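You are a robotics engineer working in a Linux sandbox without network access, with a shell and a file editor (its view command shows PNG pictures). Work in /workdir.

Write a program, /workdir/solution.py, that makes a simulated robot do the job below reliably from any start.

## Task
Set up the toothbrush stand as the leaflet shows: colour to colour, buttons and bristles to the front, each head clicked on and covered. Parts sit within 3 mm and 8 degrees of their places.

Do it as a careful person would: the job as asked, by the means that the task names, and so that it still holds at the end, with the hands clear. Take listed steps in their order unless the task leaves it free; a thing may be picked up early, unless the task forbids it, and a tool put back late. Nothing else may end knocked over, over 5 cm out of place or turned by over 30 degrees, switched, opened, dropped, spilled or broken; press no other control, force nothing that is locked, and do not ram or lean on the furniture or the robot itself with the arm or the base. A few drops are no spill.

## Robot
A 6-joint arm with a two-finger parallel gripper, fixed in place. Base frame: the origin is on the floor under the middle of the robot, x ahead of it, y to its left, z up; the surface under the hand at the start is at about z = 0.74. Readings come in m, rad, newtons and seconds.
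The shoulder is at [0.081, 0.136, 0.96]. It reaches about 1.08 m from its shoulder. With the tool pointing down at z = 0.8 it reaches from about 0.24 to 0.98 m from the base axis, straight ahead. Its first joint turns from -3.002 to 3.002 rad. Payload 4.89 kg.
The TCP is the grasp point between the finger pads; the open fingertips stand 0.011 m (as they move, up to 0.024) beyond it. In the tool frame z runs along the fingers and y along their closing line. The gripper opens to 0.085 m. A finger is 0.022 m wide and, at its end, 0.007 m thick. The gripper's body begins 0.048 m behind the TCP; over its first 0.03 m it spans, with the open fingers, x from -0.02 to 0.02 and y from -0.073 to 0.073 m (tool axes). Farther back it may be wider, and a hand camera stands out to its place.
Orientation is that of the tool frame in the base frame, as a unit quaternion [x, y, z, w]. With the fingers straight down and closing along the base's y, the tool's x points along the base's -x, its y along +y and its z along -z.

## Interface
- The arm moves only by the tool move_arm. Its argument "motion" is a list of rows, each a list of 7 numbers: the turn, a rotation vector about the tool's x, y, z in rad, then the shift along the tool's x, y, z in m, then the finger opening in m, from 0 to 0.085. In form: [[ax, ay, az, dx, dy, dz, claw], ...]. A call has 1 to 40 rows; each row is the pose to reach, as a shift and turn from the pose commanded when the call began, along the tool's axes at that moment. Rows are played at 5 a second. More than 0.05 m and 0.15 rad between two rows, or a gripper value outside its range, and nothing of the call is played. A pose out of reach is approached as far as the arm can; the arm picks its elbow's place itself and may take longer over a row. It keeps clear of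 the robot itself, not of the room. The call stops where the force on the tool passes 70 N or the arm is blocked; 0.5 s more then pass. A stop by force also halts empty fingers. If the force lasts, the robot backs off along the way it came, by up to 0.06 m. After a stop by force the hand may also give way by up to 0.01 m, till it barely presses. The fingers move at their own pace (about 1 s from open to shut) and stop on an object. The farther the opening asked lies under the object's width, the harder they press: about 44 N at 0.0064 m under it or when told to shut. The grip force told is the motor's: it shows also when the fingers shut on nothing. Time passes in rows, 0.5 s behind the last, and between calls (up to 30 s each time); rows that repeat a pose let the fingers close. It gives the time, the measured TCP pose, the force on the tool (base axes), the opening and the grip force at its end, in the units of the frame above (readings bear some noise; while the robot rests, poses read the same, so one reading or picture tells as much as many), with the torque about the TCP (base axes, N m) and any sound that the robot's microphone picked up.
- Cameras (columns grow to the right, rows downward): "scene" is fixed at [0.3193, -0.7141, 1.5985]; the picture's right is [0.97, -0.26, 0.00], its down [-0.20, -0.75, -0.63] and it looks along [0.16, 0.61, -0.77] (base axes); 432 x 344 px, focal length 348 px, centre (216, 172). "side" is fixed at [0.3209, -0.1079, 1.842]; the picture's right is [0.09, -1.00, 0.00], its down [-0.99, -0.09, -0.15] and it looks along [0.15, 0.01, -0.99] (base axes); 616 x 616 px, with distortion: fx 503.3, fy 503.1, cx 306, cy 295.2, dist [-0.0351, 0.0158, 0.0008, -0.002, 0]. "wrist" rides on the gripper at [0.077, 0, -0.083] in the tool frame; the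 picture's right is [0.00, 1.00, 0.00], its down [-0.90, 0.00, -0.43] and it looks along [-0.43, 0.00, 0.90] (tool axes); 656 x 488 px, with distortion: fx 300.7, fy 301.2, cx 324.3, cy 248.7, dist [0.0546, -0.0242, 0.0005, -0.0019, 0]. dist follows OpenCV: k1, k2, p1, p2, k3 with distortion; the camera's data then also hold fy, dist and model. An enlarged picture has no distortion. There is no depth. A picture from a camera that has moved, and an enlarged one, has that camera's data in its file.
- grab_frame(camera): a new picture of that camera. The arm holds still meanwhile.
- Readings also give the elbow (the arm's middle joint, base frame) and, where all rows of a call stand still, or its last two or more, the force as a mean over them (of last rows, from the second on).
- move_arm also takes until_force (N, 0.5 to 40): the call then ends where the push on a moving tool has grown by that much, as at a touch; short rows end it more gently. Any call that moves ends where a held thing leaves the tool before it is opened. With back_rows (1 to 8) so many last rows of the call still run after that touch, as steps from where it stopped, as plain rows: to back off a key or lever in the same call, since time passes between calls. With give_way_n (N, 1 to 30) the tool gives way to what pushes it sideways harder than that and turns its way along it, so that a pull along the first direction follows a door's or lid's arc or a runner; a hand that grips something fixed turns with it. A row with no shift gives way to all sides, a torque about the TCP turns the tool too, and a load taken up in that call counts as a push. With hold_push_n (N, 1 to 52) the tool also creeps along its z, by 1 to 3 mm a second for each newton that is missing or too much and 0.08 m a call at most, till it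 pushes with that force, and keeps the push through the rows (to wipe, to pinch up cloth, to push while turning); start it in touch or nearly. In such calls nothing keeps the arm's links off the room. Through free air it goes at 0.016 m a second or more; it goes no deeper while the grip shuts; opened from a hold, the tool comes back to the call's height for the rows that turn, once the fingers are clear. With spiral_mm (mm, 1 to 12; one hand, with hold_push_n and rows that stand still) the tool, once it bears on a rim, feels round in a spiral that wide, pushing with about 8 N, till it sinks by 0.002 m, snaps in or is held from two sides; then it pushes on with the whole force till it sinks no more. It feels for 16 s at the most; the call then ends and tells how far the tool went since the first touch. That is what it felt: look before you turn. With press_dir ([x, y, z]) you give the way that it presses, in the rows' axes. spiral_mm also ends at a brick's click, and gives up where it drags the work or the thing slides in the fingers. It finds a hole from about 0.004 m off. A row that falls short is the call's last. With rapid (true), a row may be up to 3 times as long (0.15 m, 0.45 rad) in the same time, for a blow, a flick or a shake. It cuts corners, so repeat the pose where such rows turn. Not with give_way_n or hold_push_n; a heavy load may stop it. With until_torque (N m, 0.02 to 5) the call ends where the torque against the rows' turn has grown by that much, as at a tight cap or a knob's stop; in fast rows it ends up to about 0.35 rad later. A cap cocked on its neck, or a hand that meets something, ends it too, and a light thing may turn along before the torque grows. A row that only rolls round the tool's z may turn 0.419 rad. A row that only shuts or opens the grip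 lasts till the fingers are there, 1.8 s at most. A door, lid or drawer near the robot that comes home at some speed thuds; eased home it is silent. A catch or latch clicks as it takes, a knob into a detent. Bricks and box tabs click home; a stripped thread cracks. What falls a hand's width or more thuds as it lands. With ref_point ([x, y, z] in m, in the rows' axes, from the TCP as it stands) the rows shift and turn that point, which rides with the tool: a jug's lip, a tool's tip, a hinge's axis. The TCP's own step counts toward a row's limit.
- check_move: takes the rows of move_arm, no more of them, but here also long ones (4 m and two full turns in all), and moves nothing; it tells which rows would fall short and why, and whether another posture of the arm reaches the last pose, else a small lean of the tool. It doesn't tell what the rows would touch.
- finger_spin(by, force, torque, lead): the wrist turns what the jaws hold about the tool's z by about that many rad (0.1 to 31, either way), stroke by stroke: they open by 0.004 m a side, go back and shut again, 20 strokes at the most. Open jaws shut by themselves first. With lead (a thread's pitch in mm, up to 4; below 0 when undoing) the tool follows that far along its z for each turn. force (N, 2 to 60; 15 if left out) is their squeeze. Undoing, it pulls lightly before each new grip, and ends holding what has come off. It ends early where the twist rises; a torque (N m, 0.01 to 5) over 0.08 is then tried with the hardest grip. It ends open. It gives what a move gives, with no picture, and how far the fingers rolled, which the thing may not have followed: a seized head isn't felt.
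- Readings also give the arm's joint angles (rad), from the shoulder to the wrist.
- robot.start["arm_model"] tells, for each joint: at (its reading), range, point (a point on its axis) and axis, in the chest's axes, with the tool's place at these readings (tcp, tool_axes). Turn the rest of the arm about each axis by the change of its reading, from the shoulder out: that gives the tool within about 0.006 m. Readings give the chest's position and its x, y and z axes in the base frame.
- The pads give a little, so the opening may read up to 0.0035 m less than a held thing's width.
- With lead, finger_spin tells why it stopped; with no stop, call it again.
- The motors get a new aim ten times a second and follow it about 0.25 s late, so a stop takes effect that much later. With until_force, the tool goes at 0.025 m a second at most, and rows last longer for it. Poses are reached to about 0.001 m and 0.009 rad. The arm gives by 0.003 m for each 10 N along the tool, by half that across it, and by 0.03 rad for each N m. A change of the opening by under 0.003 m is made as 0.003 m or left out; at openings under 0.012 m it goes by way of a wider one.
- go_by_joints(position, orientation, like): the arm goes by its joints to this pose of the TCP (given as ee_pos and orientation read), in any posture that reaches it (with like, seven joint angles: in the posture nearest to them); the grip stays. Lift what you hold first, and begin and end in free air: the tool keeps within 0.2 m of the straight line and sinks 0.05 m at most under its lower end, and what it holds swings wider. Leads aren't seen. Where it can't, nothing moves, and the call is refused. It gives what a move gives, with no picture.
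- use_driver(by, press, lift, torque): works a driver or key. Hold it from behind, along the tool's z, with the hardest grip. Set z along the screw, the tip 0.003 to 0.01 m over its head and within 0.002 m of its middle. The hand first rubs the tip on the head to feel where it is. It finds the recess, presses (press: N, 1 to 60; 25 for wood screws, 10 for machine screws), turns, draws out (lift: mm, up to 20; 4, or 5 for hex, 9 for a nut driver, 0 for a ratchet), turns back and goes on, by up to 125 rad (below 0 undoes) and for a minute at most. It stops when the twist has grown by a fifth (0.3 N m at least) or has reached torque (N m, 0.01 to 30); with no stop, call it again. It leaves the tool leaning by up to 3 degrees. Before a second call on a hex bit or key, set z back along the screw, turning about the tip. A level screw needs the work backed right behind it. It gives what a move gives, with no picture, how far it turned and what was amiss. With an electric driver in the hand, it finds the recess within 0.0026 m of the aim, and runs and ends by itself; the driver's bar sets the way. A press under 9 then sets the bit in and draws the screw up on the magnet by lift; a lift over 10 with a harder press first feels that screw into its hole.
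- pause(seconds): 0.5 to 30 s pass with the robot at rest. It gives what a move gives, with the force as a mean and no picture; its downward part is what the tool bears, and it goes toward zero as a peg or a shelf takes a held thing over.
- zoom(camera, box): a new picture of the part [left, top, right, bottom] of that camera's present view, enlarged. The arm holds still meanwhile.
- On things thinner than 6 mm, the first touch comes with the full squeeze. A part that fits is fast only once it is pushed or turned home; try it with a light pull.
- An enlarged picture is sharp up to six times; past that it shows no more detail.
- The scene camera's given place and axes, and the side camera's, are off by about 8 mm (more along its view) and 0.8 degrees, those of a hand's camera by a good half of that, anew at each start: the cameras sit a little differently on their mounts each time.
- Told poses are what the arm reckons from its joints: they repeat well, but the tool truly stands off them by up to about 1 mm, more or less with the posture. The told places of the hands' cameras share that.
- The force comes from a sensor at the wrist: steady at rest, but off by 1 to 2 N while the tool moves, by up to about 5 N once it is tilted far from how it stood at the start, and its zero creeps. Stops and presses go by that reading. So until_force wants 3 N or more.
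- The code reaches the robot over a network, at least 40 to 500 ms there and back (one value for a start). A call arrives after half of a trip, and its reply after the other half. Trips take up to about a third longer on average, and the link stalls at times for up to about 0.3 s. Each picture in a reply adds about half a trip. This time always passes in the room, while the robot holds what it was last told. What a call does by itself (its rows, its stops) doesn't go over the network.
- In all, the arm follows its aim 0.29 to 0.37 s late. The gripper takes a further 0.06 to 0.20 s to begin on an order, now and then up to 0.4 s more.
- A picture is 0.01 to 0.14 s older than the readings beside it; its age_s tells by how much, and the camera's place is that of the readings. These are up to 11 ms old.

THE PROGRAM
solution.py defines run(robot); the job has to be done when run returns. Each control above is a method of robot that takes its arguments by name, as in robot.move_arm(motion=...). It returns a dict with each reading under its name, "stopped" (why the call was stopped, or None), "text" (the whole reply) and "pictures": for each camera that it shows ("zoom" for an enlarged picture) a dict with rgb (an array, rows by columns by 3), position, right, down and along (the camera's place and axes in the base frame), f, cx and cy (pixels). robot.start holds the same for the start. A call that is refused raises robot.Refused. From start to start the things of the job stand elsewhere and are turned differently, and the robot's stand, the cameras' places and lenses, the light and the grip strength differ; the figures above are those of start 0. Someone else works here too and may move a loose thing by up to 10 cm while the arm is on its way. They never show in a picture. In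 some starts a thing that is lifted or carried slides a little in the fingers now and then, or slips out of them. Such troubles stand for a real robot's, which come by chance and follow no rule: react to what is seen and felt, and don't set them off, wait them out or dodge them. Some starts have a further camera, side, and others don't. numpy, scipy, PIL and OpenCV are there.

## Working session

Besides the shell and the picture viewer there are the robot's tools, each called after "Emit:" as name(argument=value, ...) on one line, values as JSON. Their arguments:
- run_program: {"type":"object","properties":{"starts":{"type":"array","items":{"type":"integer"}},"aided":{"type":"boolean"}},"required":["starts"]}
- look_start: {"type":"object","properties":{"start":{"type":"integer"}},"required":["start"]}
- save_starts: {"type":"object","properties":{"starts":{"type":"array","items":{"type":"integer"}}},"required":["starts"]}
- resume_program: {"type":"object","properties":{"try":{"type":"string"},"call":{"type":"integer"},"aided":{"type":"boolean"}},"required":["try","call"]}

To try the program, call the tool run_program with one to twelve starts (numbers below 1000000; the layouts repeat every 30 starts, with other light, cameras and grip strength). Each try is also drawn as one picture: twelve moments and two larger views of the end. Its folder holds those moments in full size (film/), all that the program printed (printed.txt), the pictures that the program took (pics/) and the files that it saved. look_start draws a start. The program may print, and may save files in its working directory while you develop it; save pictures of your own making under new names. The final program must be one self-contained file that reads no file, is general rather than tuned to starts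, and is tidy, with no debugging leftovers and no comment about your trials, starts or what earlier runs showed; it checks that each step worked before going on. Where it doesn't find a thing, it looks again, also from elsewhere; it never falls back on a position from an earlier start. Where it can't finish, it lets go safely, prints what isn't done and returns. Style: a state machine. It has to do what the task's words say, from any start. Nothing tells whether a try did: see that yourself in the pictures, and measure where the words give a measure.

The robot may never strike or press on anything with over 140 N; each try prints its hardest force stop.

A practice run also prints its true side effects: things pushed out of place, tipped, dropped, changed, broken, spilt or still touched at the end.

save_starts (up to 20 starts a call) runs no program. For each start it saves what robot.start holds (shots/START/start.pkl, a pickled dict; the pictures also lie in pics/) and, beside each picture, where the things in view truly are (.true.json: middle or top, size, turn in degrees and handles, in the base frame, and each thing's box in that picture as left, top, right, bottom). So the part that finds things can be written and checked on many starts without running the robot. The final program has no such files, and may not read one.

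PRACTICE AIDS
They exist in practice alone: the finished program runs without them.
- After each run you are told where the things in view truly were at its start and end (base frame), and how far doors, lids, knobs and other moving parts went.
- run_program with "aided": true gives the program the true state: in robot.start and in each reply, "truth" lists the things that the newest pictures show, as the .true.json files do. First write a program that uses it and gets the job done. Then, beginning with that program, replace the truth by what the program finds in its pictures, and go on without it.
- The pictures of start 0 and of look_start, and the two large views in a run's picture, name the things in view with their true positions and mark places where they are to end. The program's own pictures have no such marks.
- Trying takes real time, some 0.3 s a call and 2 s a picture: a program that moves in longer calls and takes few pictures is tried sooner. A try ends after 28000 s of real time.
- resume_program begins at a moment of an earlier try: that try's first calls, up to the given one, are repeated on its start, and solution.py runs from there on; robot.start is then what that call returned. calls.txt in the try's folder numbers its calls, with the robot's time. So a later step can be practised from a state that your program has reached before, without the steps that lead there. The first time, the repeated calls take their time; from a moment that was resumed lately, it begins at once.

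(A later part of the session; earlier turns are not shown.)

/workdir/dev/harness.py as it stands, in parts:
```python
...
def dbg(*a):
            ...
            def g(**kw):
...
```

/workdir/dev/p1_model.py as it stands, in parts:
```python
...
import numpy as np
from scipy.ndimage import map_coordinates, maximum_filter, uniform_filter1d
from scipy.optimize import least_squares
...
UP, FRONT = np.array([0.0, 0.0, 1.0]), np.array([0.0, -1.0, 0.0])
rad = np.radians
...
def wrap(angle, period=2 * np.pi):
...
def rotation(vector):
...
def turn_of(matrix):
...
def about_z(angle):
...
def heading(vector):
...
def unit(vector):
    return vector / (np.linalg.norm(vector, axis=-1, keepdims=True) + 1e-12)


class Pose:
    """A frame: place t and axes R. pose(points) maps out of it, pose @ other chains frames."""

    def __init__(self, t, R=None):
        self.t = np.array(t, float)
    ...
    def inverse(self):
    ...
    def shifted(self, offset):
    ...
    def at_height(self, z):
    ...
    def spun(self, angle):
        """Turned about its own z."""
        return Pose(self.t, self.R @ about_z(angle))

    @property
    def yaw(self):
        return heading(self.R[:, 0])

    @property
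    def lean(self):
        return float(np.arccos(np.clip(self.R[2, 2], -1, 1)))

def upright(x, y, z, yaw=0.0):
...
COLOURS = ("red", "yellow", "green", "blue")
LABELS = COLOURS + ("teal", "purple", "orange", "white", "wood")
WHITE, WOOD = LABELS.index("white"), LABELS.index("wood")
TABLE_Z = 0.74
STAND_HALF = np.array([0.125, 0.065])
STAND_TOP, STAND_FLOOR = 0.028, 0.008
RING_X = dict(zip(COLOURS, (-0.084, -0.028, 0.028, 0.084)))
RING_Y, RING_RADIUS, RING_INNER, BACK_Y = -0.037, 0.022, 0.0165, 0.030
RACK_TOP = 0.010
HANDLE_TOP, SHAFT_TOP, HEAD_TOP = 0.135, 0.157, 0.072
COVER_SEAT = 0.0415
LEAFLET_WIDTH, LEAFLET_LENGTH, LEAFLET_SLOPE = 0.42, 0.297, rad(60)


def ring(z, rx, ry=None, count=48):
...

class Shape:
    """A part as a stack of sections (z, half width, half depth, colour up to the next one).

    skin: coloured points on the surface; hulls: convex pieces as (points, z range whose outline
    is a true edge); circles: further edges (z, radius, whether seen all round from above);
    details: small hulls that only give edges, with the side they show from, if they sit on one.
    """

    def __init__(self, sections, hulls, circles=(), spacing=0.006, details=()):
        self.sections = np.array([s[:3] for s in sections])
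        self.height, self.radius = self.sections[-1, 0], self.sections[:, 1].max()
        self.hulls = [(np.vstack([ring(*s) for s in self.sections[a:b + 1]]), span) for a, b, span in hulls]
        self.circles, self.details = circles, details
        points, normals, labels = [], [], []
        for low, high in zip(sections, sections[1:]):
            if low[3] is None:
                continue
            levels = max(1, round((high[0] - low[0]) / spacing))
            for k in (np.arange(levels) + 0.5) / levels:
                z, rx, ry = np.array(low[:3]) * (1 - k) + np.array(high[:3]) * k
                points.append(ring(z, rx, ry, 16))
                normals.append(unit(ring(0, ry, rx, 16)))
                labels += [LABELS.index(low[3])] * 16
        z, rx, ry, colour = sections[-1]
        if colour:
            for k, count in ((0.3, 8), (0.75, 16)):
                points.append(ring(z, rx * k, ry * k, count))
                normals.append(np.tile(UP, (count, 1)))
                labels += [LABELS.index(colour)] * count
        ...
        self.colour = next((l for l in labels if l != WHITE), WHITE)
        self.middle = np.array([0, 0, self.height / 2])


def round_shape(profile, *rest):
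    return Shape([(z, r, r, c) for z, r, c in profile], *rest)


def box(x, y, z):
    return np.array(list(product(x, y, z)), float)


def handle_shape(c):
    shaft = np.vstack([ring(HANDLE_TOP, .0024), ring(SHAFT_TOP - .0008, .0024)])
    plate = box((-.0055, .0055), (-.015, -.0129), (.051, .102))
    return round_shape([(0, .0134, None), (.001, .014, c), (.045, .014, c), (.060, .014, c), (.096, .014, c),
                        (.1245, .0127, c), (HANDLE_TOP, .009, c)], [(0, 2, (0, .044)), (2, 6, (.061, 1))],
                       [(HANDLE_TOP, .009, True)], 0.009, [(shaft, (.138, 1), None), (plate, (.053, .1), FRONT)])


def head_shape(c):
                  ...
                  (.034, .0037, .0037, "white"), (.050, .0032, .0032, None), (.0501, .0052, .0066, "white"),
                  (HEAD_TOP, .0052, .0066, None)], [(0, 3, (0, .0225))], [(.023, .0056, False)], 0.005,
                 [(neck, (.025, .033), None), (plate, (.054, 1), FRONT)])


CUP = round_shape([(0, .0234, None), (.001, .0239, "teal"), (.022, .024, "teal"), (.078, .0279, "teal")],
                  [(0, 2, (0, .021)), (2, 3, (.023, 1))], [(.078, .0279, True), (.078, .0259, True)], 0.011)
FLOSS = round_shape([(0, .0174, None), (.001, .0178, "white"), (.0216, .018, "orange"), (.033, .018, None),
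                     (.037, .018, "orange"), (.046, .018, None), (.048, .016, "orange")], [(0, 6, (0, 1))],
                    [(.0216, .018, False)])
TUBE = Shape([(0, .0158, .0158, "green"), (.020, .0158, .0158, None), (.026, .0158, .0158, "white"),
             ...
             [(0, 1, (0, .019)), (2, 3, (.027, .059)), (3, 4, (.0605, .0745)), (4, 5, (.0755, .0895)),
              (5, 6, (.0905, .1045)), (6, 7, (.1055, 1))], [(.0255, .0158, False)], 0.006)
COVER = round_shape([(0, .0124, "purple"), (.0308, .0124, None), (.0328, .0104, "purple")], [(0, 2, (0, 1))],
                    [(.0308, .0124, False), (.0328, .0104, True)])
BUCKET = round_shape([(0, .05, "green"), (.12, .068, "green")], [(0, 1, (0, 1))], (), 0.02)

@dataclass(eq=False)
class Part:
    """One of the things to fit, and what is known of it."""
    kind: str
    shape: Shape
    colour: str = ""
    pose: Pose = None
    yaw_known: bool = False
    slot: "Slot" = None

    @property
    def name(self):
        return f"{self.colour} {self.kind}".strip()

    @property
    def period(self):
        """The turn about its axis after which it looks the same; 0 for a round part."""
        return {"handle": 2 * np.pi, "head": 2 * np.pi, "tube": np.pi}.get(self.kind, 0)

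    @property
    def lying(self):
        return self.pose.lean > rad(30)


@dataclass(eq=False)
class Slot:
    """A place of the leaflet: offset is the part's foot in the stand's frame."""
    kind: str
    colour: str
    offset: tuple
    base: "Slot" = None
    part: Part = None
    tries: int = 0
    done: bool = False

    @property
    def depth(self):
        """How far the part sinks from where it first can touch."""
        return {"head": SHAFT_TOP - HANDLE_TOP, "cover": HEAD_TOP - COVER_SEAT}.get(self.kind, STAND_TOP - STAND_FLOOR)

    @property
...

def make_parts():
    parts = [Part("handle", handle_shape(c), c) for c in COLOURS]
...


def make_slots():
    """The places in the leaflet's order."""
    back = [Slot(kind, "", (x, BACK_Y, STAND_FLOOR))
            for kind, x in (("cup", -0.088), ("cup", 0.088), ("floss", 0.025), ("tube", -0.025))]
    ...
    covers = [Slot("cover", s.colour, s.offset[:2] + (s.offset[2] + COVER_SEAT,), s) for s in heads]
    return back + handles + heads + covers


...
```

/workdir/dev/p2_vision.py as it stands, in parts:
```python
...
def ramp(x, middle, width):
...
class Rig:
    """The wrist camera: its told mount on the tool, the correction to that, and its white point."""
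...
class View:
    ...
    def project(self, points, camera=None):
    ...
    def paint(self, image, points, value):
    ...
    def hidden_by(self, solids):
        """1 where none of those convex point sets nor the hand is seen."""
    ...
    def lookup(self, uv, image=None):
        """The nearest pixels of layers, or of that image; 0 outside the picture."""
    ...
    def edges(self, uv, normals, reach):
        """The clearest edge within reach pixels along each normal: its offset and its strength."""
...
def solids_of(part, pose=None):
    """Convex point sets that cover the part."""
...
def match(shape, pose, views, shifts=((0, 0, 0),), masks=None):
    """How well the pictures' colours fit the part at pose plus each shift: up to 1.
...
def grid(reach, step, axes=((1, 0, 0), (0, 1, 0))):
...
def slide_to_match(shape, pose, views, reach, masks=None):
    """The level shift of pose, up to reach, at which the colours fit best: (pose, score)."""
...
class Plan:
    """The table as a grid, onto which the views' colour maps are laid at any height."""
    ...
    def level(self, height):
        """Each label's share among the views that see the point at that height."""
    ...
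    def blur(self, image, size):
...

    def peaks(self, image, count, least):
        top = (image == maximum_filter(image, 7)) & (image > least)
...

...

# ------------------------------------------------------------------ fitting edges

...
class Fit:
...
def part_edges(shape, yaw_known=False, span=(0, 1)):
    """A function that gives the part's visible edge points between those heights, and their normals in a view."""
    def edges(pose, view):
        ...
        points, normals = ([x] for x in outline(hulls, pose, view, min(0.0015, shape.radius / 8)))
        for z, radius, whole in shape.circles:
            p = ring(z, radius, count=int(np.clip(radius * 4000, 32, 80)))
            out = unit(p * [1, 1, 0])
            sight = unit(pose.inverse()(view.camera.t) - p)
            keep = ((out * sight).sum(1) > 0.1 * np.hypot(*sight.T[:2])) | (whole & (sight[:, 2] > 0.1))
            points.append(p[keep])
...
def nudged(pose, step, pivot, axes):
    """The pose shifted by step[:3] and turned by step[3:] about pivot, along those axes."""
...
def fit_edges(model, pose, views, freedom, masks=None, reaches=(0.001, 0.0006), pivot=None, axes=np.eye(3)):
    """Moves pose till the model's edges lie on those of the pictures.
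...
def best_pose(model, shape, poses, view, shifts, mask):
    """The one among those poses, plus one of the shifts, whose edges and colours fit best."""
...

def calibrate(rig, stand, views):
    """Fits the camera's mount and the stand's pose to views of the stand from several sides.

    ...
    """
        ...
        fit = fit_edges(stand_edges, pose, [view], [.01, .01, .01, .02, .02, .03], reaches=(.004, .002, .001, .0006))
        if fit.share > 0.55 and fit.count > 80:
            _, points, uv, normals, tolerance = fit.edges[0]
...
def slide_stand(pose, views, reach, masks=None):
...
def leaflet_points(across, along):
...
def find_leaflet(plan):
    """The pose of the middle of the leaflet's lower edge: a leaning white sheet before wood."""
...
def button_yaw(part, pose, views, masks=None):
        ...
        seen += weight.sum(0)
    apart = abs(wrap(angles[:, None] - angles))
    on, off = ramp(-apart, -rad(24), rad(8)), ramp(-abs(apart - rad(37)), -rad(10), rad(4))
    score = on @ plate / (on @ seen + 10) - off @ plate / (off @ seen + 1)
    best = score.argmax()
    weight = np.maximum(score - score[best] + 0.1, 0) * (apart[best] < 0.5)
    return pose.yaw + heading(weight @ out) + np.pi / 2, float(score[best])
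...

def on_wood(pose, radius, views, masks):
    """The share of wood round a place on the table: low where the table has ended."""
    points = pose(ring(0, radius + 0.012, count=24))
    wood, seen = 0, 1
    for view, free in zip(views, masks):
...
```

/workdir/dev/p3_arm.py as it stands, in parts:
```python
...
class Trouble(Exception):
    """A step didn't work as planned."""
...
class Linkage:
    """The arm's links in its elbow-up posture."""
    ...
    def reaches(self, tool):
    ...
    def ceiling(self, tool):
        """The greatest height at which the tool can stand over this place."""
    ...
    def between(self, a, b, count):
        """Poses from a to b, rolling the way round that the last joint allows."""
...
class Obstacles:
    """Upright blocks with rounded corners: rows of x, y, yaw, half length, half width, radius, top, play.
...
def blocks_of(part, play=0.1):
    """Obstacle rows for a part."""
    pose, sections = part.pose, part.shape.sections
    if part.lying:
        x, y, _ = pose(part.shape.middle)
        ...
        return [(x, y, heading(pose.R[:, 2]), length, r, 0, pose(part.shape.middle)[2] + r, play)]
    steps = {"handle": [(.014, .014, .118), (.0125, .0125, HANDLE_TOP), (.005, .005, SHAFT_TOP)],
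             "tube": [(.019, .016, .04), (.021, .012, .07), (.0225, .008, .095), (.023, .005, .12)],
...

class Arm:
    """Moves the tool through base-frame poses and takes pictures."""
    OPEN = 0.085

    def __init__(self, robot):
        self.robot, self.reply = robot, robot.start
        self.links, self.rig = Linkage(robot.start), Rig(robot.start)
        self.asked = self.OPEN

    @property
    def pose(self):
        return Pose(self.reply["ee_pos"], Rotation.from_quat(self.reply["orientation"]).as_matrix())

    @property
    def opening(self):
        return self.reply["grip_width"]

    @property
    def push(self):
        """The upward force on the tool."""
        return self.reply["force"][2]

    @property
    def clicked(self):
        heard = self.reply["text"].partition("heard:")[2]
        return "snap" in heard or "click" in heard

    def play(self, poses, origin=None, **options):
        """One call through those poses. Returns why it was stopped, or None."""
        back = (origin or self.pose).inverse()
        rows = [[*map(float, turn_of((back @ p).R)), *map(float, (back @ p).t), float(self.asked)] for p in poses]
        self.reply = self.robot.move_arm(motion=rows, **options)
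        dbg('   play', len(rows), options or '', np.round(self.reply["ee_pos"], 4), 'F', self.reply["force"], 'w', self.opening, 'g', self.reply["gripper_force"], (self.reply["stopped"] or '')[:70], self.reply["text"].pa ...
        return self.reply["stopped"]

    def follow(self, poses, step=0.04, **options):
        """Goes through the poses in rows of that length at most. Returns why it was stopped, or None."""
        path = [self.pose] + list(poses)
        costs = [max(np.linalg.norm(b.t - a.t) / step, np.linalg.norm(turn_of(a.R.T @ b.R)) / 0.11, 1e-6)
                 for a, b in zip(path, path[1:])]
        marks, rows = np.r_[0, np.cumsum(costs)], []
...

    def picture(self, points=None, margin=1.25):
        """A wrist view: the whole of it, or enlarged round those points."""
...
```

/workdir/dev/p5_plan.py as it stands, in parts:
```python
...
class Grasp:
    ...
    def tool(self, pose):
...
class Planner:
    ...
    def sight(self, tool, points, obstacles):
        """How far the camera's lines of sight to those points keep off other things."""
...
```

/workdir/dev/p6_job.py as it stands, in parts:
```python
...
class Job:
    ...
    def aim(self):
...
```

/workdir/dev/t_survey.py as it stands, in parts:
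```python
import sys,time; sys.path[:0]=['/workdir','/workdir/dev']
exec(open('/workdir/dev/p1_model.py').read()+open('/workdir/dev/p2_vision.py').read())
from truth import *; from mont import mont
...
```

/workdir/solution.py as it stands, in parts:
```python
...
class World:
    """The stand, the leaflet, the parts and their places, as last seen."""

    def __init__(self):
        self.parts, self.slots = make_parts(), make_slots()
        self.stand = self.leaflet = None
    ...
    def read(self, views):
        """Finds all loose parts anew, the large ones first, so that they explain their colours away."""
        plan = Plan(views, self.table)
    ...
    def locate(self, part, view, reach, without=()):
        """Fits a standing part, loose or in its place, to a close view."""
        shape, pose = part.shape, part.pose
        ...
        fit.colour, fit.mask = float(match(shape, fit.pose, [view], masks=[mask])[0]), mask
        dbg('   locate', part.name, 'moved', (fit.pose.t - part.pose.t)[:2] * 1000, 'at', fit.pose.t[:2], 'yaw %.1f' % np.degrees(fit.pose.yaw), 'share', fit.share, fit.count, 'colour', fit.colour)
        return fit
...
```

View /tmp/m.png

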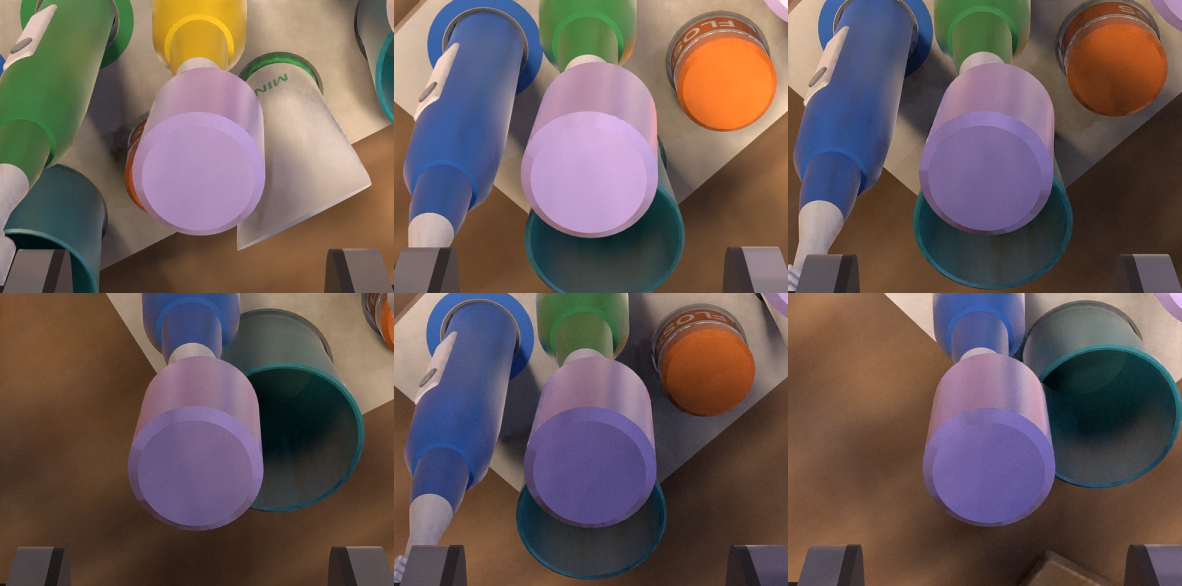

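```bash
cd /workdir/dev
mkdir -p old && cp p[0-9]_*.py old/ && python3 - <<'E'
p='p1_model.py'; s=open(p).read()
def rep(a,b,n=1):
    global s
    assert s.count(a)>=1,a
    s=s.replace(a,b)
rep('''        return Pose(self.t, self.R @ about_z(angle))
''','''        return Pose(self.t, self.R @ about_z(angle))

    def swung(self, angle, pivot):
        """Turned about the plumb line through pivot."""
        return Pose(pivot + about_z(angle) @ (self.t - pivot), about_z(angle) @ self.R)

    def towards(self, other, share):
        return Pose(self.t + share * (other.t - self.t), self.R @ rotation(share * turn_of(self.R.T @ other.R)))
''')
rep('''    return vector / (np.linalg.norm(vector, axis=-1, keepdims=True) + 1e-12)
''','''    return vector / (np.linalg.norm(vector, axis=-1, keepdims=True) + 1e-12)


def apart(a, b):
    """The level distance between points."""
    return np.linalg.norm(np.asarray(a)[..., :2] - np.asarray(b)[..., :2], axis=-1)
''')
rep('''COVER_SEAT = 0.0415
''','''COVER_SEAT = 0.0415
COVER_BACK = 0.0015  # a head's top edge lies behind its axis, and a cover hangs level only over that edge
''')
old=s[s.index('class Shape:'):s.index('        points, normals, labels = [], [], []')]
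rep(old,'''class Shape:
    """A part as a stack of sections (z, half width, half depth, colour up to the next one).

    skin: coloured points on the surface; hulls: convex pieces as (points, z range whose outline
    is a true edge); circles: further edges (z, radius, seen all round from above 1, below -1, never 0);
    details: small hulls that only give edges, with the side they show from, if they sit on one.
    """

    def __init__(self, sections, hulls, circles=(), spacing=0.006, details=()):
        self.sections = np.array([s[:3] for s in sections])
        self.height, self.radius = self.sections[-1, 0], self.sections[:, 1].max()
        self.length = max([self.height] + [hull[:, 2].max() for hull, _, _ in details])
        self.points = np.vstack([ring(*s, 16) for s in self.sections])
        self.hulls = [(np.vstack([ring(*s) for s in self.sections[a:b + 1]]), span) for a, b, span in hulls]
        self.circles, self.details = circles, details
''')
rep('''        self.middle = np.array([0, 0, self.height / 2])
''','''        self.middle = np.array([0, 0, self.height / 2])
        on_side = min(rad(np.arange(80, 100, 0.5)), key=lambda lean: self.resting(0, 0, 0, lean)(0.8 * self.middle)[2])
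        self.leans = (0.0, on_side, np.pi) if self.height < 4 * self.radius else (0.0, on_side)

    def resting(self, x, y, support, lean=0.0, yaw=0.0):
        """The pose with its middle over x, y in which it rests on a top of that height."""
        return self.set_on(about_z(yaw) @ rotation([lean, 0, 0]), x, y, support)

    def set_on(self, axes, x, y, support):
        middle = axes @ self.middle
        return Pose([x - middle[0], y - middle[1], support - (self.points @ axes[2]).min()], axes)
''')
rep('''    plate = box((-.0055, .0055), (-.015, -.0129), (.051, .102))
''','')
rep('''[(HANDLE_TOP, .009, True)], 0.009, [(shaft, (.138, 1), None), (plate, (.053, .1), FRONT)])''','''[(HANDLE_TOP, .009, 1), (0, .0134, -1)], 0.009, [(shaft, (.138, 1), None)])''')
rep('[(.023, .0056, False)]','[(.023, .0056, 0), (0, .0075, -1)]')
rep('[(.078, .0279, True), (.078, .0259, True)]','[(.078, .0279, 1), (.078, .0259, 1), (0, .0234, -1)]')
rep('[(.0216, .018, False)]','[(.0216, .018, 0), (.048, .016, 1), (0, .0174, -1)]')
rep('[(.0255, .0158, False)]','[(.0255, .0158, 0)]')
rep('[(.0308, .0124, False), (.0328, .0104, True)]','[(.0308, .0124, 0), (.0328, .0104, 1), (0, .0124, -1), (0, .0108, -1)]')
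old=s[s.index('@dataclass(eq=False)\nclass Part:'):s.index('def make_parts')]
rep(old,'''@dataclass(eq=False)
class Part:
    """One of the things to fit, and what is known of it. doubtful: it may rest otherwise than it seemed."""
    kind: str
    shape: Shape
    colour: str = ""
    pose: Pose = None
    yaw_known: bool = False
    doubtful: bool = False
    slot: "Slot" = None

    @property
    def name(self):
        return f"{self.colour} {self.kind}".strip()

    @property
    def period(self):
        """The turn about its axis after which it looks the same; 0 for a round part."""
        return {"handle": 2 * np.pi, "head": 2 * np.pi, "tube": np.pi}.get(self.kind, 0)

    @property
    def fallen(self):
        return self.pose.lean > rad(30)

    @property
    def middle(self):
        return self.pose(self.shape.middle)

    @property
    def support(self):
        """The height of what it rests on."""
        return self.pose(self.shape.points)[:, 2].min()


@dataclass(eq=False)
class Slot:
    """A place of the leaflet: offset is the part's foot from that of the stand, or of the base's part.

    seated: the part was felt to go home.
    """
    name: str
    kind: str
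    colour: str
    offset: tuple
    base: "Slot" = None
    part: Part = None
    tries: int = 0
    seated: bool = False
    done: bool = False

    @property
    def depth(self):
        """How far the part sinks from where it first can touch."""
        return {"head": SHAFT_TOP - HANDLE_TOP, "cover": HEAD_TOP - COVER_SEAT}.get(self.kind, STAND_TOP - STAND_FLOOR)

    def rests_on(self, other):
        return self.base is not None and (self.base is other or self.base.rests_on(other))


''')
old=s[s.index('    back = [Slot(kind'):s.index('    return back + handles')]
rep(old,'''    back = [Slot(name, name.split()[-1], "", (x, BACK_Y, STAND_FLOOR))
            for name, x in (("left cup", -0.088), ("right cup", 0.088), ("floss", 0.025), ("tube", -0.025))]
    handles = [Slot(f"{c} handle", "handle", c, (RING_X[c], RING_Y, STAND_FLOOR)) for c in COLOURS]
    heads = [Slot(f"{s.colour} head", "head", s.colour, (0, 0, HANDLE_TOP), s) for s in handles]
    covers = [Slot(f"cover on the {s.name}", "cover", "", (0, COVER_BACK, COVER_SEAT), s) for s in heads]
''')
open(p,'w').write(s)

p='p2_vision.py'; s=open(p).read()
rep('''keep = ((out * sight).sum(1) > 0.1 * np.hypot(*sight.T[:2])) | (whole & (sight[:, 2] > 0.1))''',
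    '''near = ((out * sight).sum(1) > 0.1 * np.hypot(*sight.T[:2])) & (end >= 0)
            keep = near | (end * sight[:, 2] > 0.1)''')
rep('for z, radius, whole in shape.circles','for z, radius, end in shape.circles')
old=s[s.index('    def peaks(self, image'):s.index('# ------------------------------------------------------------------ fitting edges')]
rep(old,'''    def spots(self, shape, pose):
        """Places where the main colour shows as it would on the part in that pose, the clearest first."""
        z = pose(shape.skin[shape.labels == shape.colour] * UP)[:, 2] - self.table
        heights = np.unique(np.round(np.linspace(z.min(), z.max(), 5) / 0.012)) * 0.012
        image = np.mean([self.level(h)[..., shape.colour] for h in heights], 0)
        image = self.blur(image, shape.radius * 0.45) - 0.6 * self.blur(image, shape.radius * 2.5)
        top = (image == maximum_filter(image, 7)) & (image > 0.04) & (self.blur(self.level(0)[..., WOOD], 0.04) > 0.08)
        return self.xy[top][np.argsort(-image[top])]

    def bare(self):
        """Points of the table that have nothing but wood round them."""
        wood = minimum_filter(self.blur(self.level(0)[..., WOOD], 0.012), 25)
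        return self.xy[::5, ::5][wood[::5, ::5] > 0.4]


''')
old=s[s.index('def calibrate(rig'):s.index('        if fit.share > 0.55 and fit.count > 80:')]
rep(old,'''def calibrate(rig, stand, views, masks):
    """Fits the camera's mount and the stand's pose to views of the stand from several sides.

    Returns the stand's pose and the mean misfit in metres; None if too few views show it.
    """
    found = []
    for view, mask in zip(views, masks):
        pose, _ = slide_stand(stand, [view], 0.024, [mask])
        fit = fit_edges(stand_edges, pose, [view], [.01, .01, .01, .02, .02, .03], [mask], (.004, .002, .001, .0006))
''')
rep("    apart = abs(wrap(angles[:, None] - angles))\n    on, off = ramp(-apart, -rad(24), rad(8)), ramp(-abs(apart - rad(37))","    between = abs(wrap(angles[:, None] - angles))\n    on, off = ramp(-between, -rad(24), rad(8)), ramp(-abs(between - rad(37))")
rep("(apart[best] < 0.5)","(between[best] < 0.5)")
open(p,'w').write(s)
p='p1_model.py'; s=open(p).read()
rep("maximum_filter, uniform","maximum_filter, minimum_filter, uniform")
open(p,'w').write(s)

p='p3_arm.py'; s=open(p).read()
old=s[s.index('    if part.lying:'):s.index('    steps = {"handle"')]
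rep(old,'''    if part.fallen:
        shape = part.shape
        x, y, _ = pose([0, 0, shape.length / 2])
        half, radius = (shape.length / 2, 0) if pose.lean < rad(150) else (0, shape.radius)
        return [(x, y, heading(pose.R[:, 2]), half, shape.radius - radius, radius, pose(shape.points)[:, 2].max(), play)]
''')
old=s[s.index('class Arm:'):s.index('    def picture(')]
rep(old,'''class Arm:
    """Moves the tool through base-frame poses and takes pictures.

    The rows count from the commanded pose, which no reading tells: aim follows it.
    """
    OPEN = 0.085

    def __init__(self, robot):
        self.robot, self.reply = robot, robot.start
        self.links, self.rig = Linkage(robot.start), Rig(robot.start)
        self.aim, self.asked, self.clicks = self.pose, self.OPEN, 0

    @property
    def pose(self):
        return Pose(self.reply["ee_pos"], Rotation.from_quat(self.reply["orientation"]).as_matrix())

    @property
    def opening(self):
        return self.reply["grip_width"]

    @property
    def squeeze(self):
        return self.reply["gripper_force"]

    @property
    def push(self):
        """The upward force on the tool."""
        return self.reply["force"][2]

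    def play(self, poses, **options):
        """One call through those poses. Returns why it was stopped, or None."""
        back = self.aim.inverse()
        rows = [[*map(float, turn_of((back @ p).R)), *map(float, (back @ p).t), float(self.asked)] for p in poses]
        self.reply = self.robot.move_arm(motion=rows, **options)
        heard = self.reply["text"].partition("heard:")[2].partition("\\n")[0]
        self.clicks += "snap" in heard or "click" in heard
        self.aim = self.pose if self.reply["stopped"] else poses[-1]
        dbg('   play', len(rows), options or '', np.round(self.reply["ee_pos"], 4), 'e', ((self.pose.t - poses[-1].t) * 1000).round(1), 'F', self.reply["force"], 'w', self.opening, 'g', self.squeeze, (self.reply["stopped"] or '')[:50], heard)
        return self.reply["stopped"]

    def follow(self, poses, step=0.04, **options):
        """Goes through the poses in rows of that length at most. Returns why it was stopped, or None."""
        path = [self.aim] + list(poses)
        costs = [max(np.linalg.norm(b.t - a.t) / step, np.linalg.norm(turn_of(a.R.T @ b.R)) / 0.11, 1e-6)
                 for a, b in zip(path, path[1:])]
        marks, rows = np.r_[0, np.cumsum(costs)], []
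        for at in np.linspace(0, marks[-1], int(np.ceil(marks[-1])) + 1)[1:]:
            k = min(np.searchsorted(marks, at) - 1, len(costs) - 1)
            rows.append(path[k].towards(path[k + 1], (at - marks[k]) / costs[k]))
        while rows:
            origin, count = self.aim, 1
            while count < min(len(rows), 38) and np.linalg.norm(turn_of(origin.R.T @ rows[count].R)) < 2.2:
                count += 1
            stopped = self.play(rows[:count] + [rows[count - 1]] * (count == len(rows)), **options)
            if stopped:
                return stopped
            off, way = (np.linalg.norm(self.aim.t - p.t) for p in (self.pose, origin))
            self.aim = self.aim.towards(self.pose, 1 if off > 0.002 else 0.7 if way > 0.06 else 0.35)
            if off > 0.007:
                return "it fell short"
            rows = rows[count:]
        return None

    def move(self, *poses, step=0.04):
        stopped = self.follow(poses, step)
        if stopped:
            raise Trouble(f"the arm was stopped ({stopped})")

    def touch(self, *poses, force=4, step=0.0025):
        """Goes through the poses gently. Returns whether the tool met something on the way."""
        stopped = self.follow(poses, step, until_force=force)
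        if stopped and "left the tool" in stopped:
            raise Trouble("the part has slipped out")
        return bool(stopped)

    def rise(self, height, step=0.02):
        """Straight up by that much, or as far as the arm reaches."""
        here = self.aim
        self.move(here.at_height(max(min(here.t[2] + height, self.links.ceiling(here)), here.t[2])), step=step)

    def press(self, most, lowest):
        """Pushes down till a click is heard, the push has grown by most or the tool is that low, and eases off."""
        rest, clicks = self.push, self.clicks
        while self.clicks == clicks and self.push - rest < most and self.pose.t[2] > lowest:
            if self.play([self.aim.shifted(-0.003 * UP)] * 2):
                break
        for _ in range(8):
            if self.push - rest < 4:
                break
            self.play([self.aim.shifted(np.clip(0.0003 * (self.push - rest), 0.0015, 0.006) * UP)] * 2)

    def set_opening(self, opening):
        self.asked = float(np.clip(opening, 0, self.OPEN))
        self.play([self.aim] * 2)

''')
open(p,'w').write(s)
E
cat > p4_world.py <<'E'


# ------------------------------------------------------------------ what stands where

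LEAST_MATCH = {"handle": 0.42, "cup": 0.3, "tube": 0.3, "floss": 0.2, "cover": 0.25, "head": 0.3}
PLAY, FARTHEST = 0.1, 1.06


class World:
    """The stand, the leaflet, the parts and their places, as last seen.

    mistaken: (name, pose) where a close look didn't show the part; upset: something has been dropped.
    """

    def __init__(self):
        self.parts, self.slots = make_parts(), make_slots()
        self.stand = self.leaflet = None
        self.others, self.mistaken, self.bare = [], [], np.zeros((0, 2))
        self.upset = False

    @property
    def table(self):
        return TABLE_Z if self.stand is None else self.stand.t[2]

    @property
    def placed(self):
        return [p for p in self.parts if p.slot]

    def known(self, without=()):
        return [p for p in self.parts if p.pose is not None and p not in without]

    def place_of(self, slot, under=None):
        """Where the slot's part belongs: on the stand or the part under it, as measured or in that pose."""
        x, y, z = slot.offset
        if slot.base is None:
            return (under or self.stand) @ Pose(slot.offset)
        return Pose((under or slot.base.part.pose)(z * UP) + self.stand.R @ [x, y, 0], self.stand.R)

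    def move_stand(self, pose):
        for part in self.placed:
            part.pose = pose @ self.stand.inverse() @ part.pose
        self.stand = pose

    def put(self, part, slot, pose):
        part.pose, part.slot, slot.part = pose, slot, part

    def take(self, part):
        """The part is no longer in a place, nor is what was on it."""
        slot = part.slot
        for other in self.placed:
            if slot and (other is part or other.slot.rests_on(slot)):
                other.slot.part, other.slot.seated, other.slot.done, other.slot = None, False, False, None

    def lose(self, part):
        self.take(part)
        part.pose, self.upset = None, True

    def on_stand(self, point, margin=0.0):
        return (abs(self.stand.inverse()(point)[:2]) < STAND_HALF + margin).all()

    def obstacles(self, without=()):
        rows = [(0.6, 0, 0, 2, 2, 0, self.table, 0)]
        for part in self.known(without) + self.others:
            rows += blocks_of(part, PLAY)
        if self.stand is not None:
            rows.append((*self.stand.t[:2], self.stand.yaw, *STAND_HALF, 0, self.table + STAND_TOP, PLAY))
        if self.leaflet is not None:
            for k in range(12):
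                low, high = (leaflet_points([0], [v])[0] for v in (k / 12, (k + 1) / 12))
                middle = self.leaflet([0, low[1] + 0.1, 0])
                rows.append((*middle[:2], self.leaflet.yaw, LEAFLET_WIDTH / 2, 0.1, 0.006, self.table + high[2], 0))
        return Obstacles(rows)

    # ---- checking what is known

    def mask(self, view, part, solids=()):
        """Where the part isn't hidden by the hand, those solids, or parts that stand before or on it."""
        limit = apart(part.middle, view.camera.t) - 0.01
        before = [p for p in self.known([part]) if apart(p.middle, view.camera.t) < limit
                  or p.slot and part.slot and p.slot.rests_on(part.slot)]
        return view.hidden_by([s for p in before for s in solids_of(p)] + list(solids))

    def stand_mask(self, view, without=(), solids=()):
        return view.hidden_by([s for p in self.known(without) for s in solids_of(p)] + list(solids))

    def missing(self, view, parts):
        """Those of the parts that the view should show and doesn't."""
        gone = []
        for part in parts:
            mask = self.mask(view, part)
            if view.lookup(view.project(part.pose(part.shape.skin)), mask).mean() > 0.7:
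                score = match(part.shape, part.pose, [view], grid(0.006, 0.003), [mask]).max()
                dbg('   there?', part.name, score)
                if score < 0.06:
                    gone.append(part)
        return gone

    def stand_stays(self, views):
        """Whether the survey shows the stand where it was."""
        near = [v for v in views if v.lookup(v.project(self.stand.t))[-1] > 0]
        fit = fit_edges(stand_edges, self.stand, near, [.004, .004, 0, 0, 0, .02], [self.stand_mask(v) for v in near], (.004, .002))
        corners = box(*zip(-STAND_HALF, STAND_HALF), [0])
        dbg('   stand stays?', fit.share, fit.count, apart(fit.pose(corners), self.stand(corners)).max())
        return fit.good and apart(fit.pose(corners), self.stand(corners)).max() < 0.002

    def is_bare(self, view, point, solids):
        """Whether nothing shows on the table round that point."""
        uv = view.project(grid(0.03, 0.004) + [*point[:2], self.table])
        seen = view.lookup(uv)[view.lookup(uv, view.hidden_by(solids)) > 0]
        dbg('   bare?', len(seen), seen.mean(0).round(2) if len(seen) else '')
        return len(seen) < 20 or seen[:, :LABELS.index("orange")].sum(1).mean() < 0.05 and seen[:, WHITE].mean() < 0.6

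    # ---- close views

    def locate(self, part, view, reach, solids=()):
        """Fits a standing part, loose or in its place, to a close view."""
        shape, pose, mask = part.shape, part.pose, self.mask(view, part, solids)
        sunk = part.slot is not None and part.slot.base is None
        model = part_edges(shape, part.yaw_known, (part.slot.depth + 0.001 if sunk else 0, 1))
        if part.kind == "tube" and not part.yaw_known:
            pose = best_pose(model, shape, [pose.spun(a) for a in rad(np.arange(0, 180, 6))], view, grid(reach, 0.001), mask)
            reach = 0.002
        poses, tilt, pivot = [pose], 0, pose(shape.height * UP)
        if part.kind == "cover" and part.slot:
            tilt = 0.1
            poses = [nudged(pose, np.r_[0, 0, 0, a, 0, 0], pivot, self.stand.R) for a in rad(np.arange(-9, 10, 3))]
        pose = best_pose(model, shape, poses, view, grid(reach, 0.0007), mask)
        fit = fit_edges(model, pose, [view], [.002, .002, 0, tilt, tilt, 0.1 * (part.kind == "tube")], [mask], pivot=pivot)
        fit.colour, fit.mask = float(match(shape, fit.pose, [view], masks=[mask])[0]), mask
        dbg('   locate', part.name, 'moved', (fit.pose.t - part.pose.t)[:2] * 1000, 'at', fit.pose.t[:2], 'yaw %.1f' % np.degrees(fit.pose.yaw), 'share', fit.share, fit.count, 'colour', fit.colour)
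        return fit

    def height_over_seat(self, head, view):
        """How far a head on its shaft stands over its seat."""
        seat = self.place_of(head.slot)
        shifts = (grid(0.001, 0.0005)[:, None] + np.outer(np.arange(0, 0.024, 0.0005), UP)).reshape(-1, 3)
        return best_pose(part_edges(head.shape), head.shape, [seat], view, shifts, self.mask(view, head)).t[2] - seat.t[2]

    def examine(self, part, views):
        """The best fit to close views among all ways in which the part can rest there."""
        shape, (x, y, _) = part.shape, part.middle
        masks, model, fits = [self.mask(v, part) for v in views], part_edges(shape), []
        for lean in shape.leans:
            lying = 0 < lean < np.pi
            quarters = rad(np.arange(0, 360, 10)).reshape(4, -1) if lying or part.kind == "tube" else [[0]]
            for yaws in quarters:
                poses = [shape.resting(x, y, part.support, lean, yaw) for yaw in yaws]
                pose, _ = max((slide_to_match(shape, p, views, 0.02, masks) for p in poses), key=lambda r: r[1])
                middle = pose(shape.middle)
                turns = np.arange(-0.12, 0.121, 0.002 / shape.length) if len(yaws) > 1 else [0]
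                pose = best_pose(model, shape, [pose.swung(a, middle) for a in turns], views[0], grid(0.004, 0.0008), masks[0])
                fit = fit_edges(model, pose, views, [.002, .002, .0005, .02 * lying, 0, .05 * (len(yaws) > 1)], masks,
                                (.002, .001, .0006), middle, about_z(pose.yaw))
                fit.colour = float(match(shape, fit.pose, views, masks=masks)[0])
                dbg('   examine', part.name, 'lean %.0f yaw %.0f' % (np.degrees(fit.pose.lean), np.degrees(fit.pose.yaw)), fit.pose(shape.middle), 'share', fit.share, fit.count, 'colour', fit.colour)
                fits.append(fit)
        return max(fits, key=lambda f: f.share + 0.3 * f.colour)

    # ---- reading a survey

    def read(self, views):
        """Finds all loose parts anew, the large ones first, so that they explain their colours away."""
        plan = Plan(views, self.table)
        self.leaflet = find_leaflet(plan) or self.leaflet
        self.others, self.bare = self.find_buckets(plan), plan.bare()
        settled = self.placed + self.others
        drawn = [self.stand(ring(STAND_TOP, RING_RADIUS + 0.002, count=12) + [x, RING_Y, 0]) for x in RING_X.values()]
        if self.leaflet is not None:
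            drawn.append(self.leaflet(leaflet_points([-0.97, 0.97], [0.05, 1])))
        masks = [v.hidden_by(drawn + [s for p in settled for s in solids_of(p)]) for v in views]
        loose = [p for p in self.parts if p.slot is None]
        for name in dict.fromkeys(p.name for p in loose):
            alike = [p for p in loose if p.name == name]
            sure = [p.pose for p in alike if p.pose is not None and not p.doubtful and not p.fallen]

            def stayed(pose):
                return pose.lean < 0.1 and any(apart(pose.t, old.t) < 0.008 for old in sure)

            guesses = self.guesses(alike[0], plan, masks, settled, [0.0])
            if sum(stayed(pose) or not self.upset for _, pose in guesses) < len(alike):
                guesses += self.guesses(alike[0], plan, masks, settled, alike[0].shape.leans[1:])
            guesses.sort(key=lambda g: -g[0] - 0.2 * stayed(g[1]))
            for part in alike:
                guesses = [(score, pose) for score, pose in guesses if self.is_free(part, pose, settled)]
                part.pose, part.yaw_known = guesses[0][1] if guesses else None, False
                dbg('   read', part.name, *[(round(s, 2), p(part.shape.middle).round(3).tolist(), round(np.degrees(p.lean))) for s, p in guesses[:2]])
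                if part.pose is not None:
                    part.doubtful = part.fallen or self.upset and not stayed(part.pose)
                    settled.append(part)
                    for view, mask in zip(views, masks):
                        for solid in solids_of(part):
                            view.paint(mask, solid, 0)

    def find_buckets(self, plan):
        masks = [v.layers[..., -1] for v in plan.views]
        fits = [slide_to_match(BUCKET, upright(*xy, self.table), plan.views, 0.03)
                for xy in plan.spots(BUCKET, upright(0, 0, self.table))[:2]]
        return [Part("bucket", BUCKET, pose=pose) for pose, score in fits
                if score > 0.35 and on_wood(pose.t, BUCKET.radius, plan.views, masks) > 0.2]

    def is_free(self, part, pose, settled):
        """Whether the part can be there: in reach, and not inside another thing."""
        shape = part.shape
        axis, room = pose(np.outer(np.linspace(0.2, 0.8, 7), shape.height * UP)), shape.sections[0, 1] * 0.5
        middle = pose(shape.middle)
        if apart(middle, [0, 0]) > FARTHEST:
            return False
        if self.on_stand(middle, room) and axis[:, 2].min() < self.table + STAND_TOP:
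            return False
        if self.leaflet is not None:
            x, y, _ = self.leaflet.inverse()(middle)
            if abs(x) < LEAFLET_WIDTH / 2 and y > 0:
                return False
        for other in settled:
            spine = other.pose(np.outer(np.linspace(0.1, 0.9, 9), other.shape.height * UP))
            if apart(axis[:, None], spine).min() < other.shape.sections[0, 1] + room:
                return False
        return True

    def guesses(self, part, plan, masks, settled, leans):
        """Likely poses of such a part with those leans, as (score, pose)."""
        shape, views, found = part.shape, plan.views, []
        supports = [0.0] + [RACK_TOP] * (part.kind == "head") + [STAND_TOP] * self.upset
        coloured = shape.skin[shape.labels == shape.colour, 2].mean() * UP
        for lean, support in product(leans, supports):
            turns = rad(np.arange(0, 360, 15) if 0 < lean < np.pi else np.arange(0, 180, 20) if part.kind == "tube" else [0])
            model, tried = shape.resting(0, 0, self.table + support, lean), 0
            for xy in plan.spots(shape, model):
                spot = np.r_[xy, self.table]
                pose = model.shifted((spot - model(coloured)) * [1, 1, 0])
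                if self.on_stand(spot, 0.02 if support == STAND_TOP else -0.02) != (support == STAND_TOP):
                    continue
                poses = [p for p in (pose.swung(a, spot) for a in turns) if self.is_free(part, p, settled)]
                if not poses or support < STAND_TOP and on_wood(spot, shape.radius, views, masks) < 0.25:
                    continue
                tried += 1
                if tried > (20 if lean == 0 else 8):
                    break
                score, pose = max(((match(shape, p, views, grid(0.008, 0.008), masks).max(), p) for p in poses), key=lambda r: r[0])
                if score < 0.08:
                    continue
                pose, score = slide_to_match(shape, pose, views, 0.012, masks)
                if score > LEAST_MATCH[part.kind]:
                    found.append((score - self.doubt(part, pose, views, masks), pose))
        return found

    def doubt(self, part, pose, views, masks):
        """What counts against a guess: few views of it, and close looks there that showed nothing."""
        middle = pose(part.shape.middle)
        seen = sum(v.lookup(v.project(pose(part.shape.skin)), mask).mean() for v, mask in zip(views, masks))
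        wrong = sum(name == part.name and apart(middle, at(part.shape.middle)) < 0.015 and abs(at.lean - pose.lean) < 0.5
                    for name, at in self.mistaken)
        return 0.25 * max(2 - seen, 0) + 0.35 * wrong
E
python3 - <<'E'
p='/workdir/dev/p2_vision.py'; s=open(p).read()
s=s.replace('''def on_wood(pose, radius, views, masks):''','''def on_wood(point, radius, views, masks):''').replace('''    points = pose(ring(0, radius + 0.012, count=24))
''','''    points = point + ring(0, radius + 0.012, count=24)
''')
open(p,'w').write(s)
E
```

```text
(no output)
```

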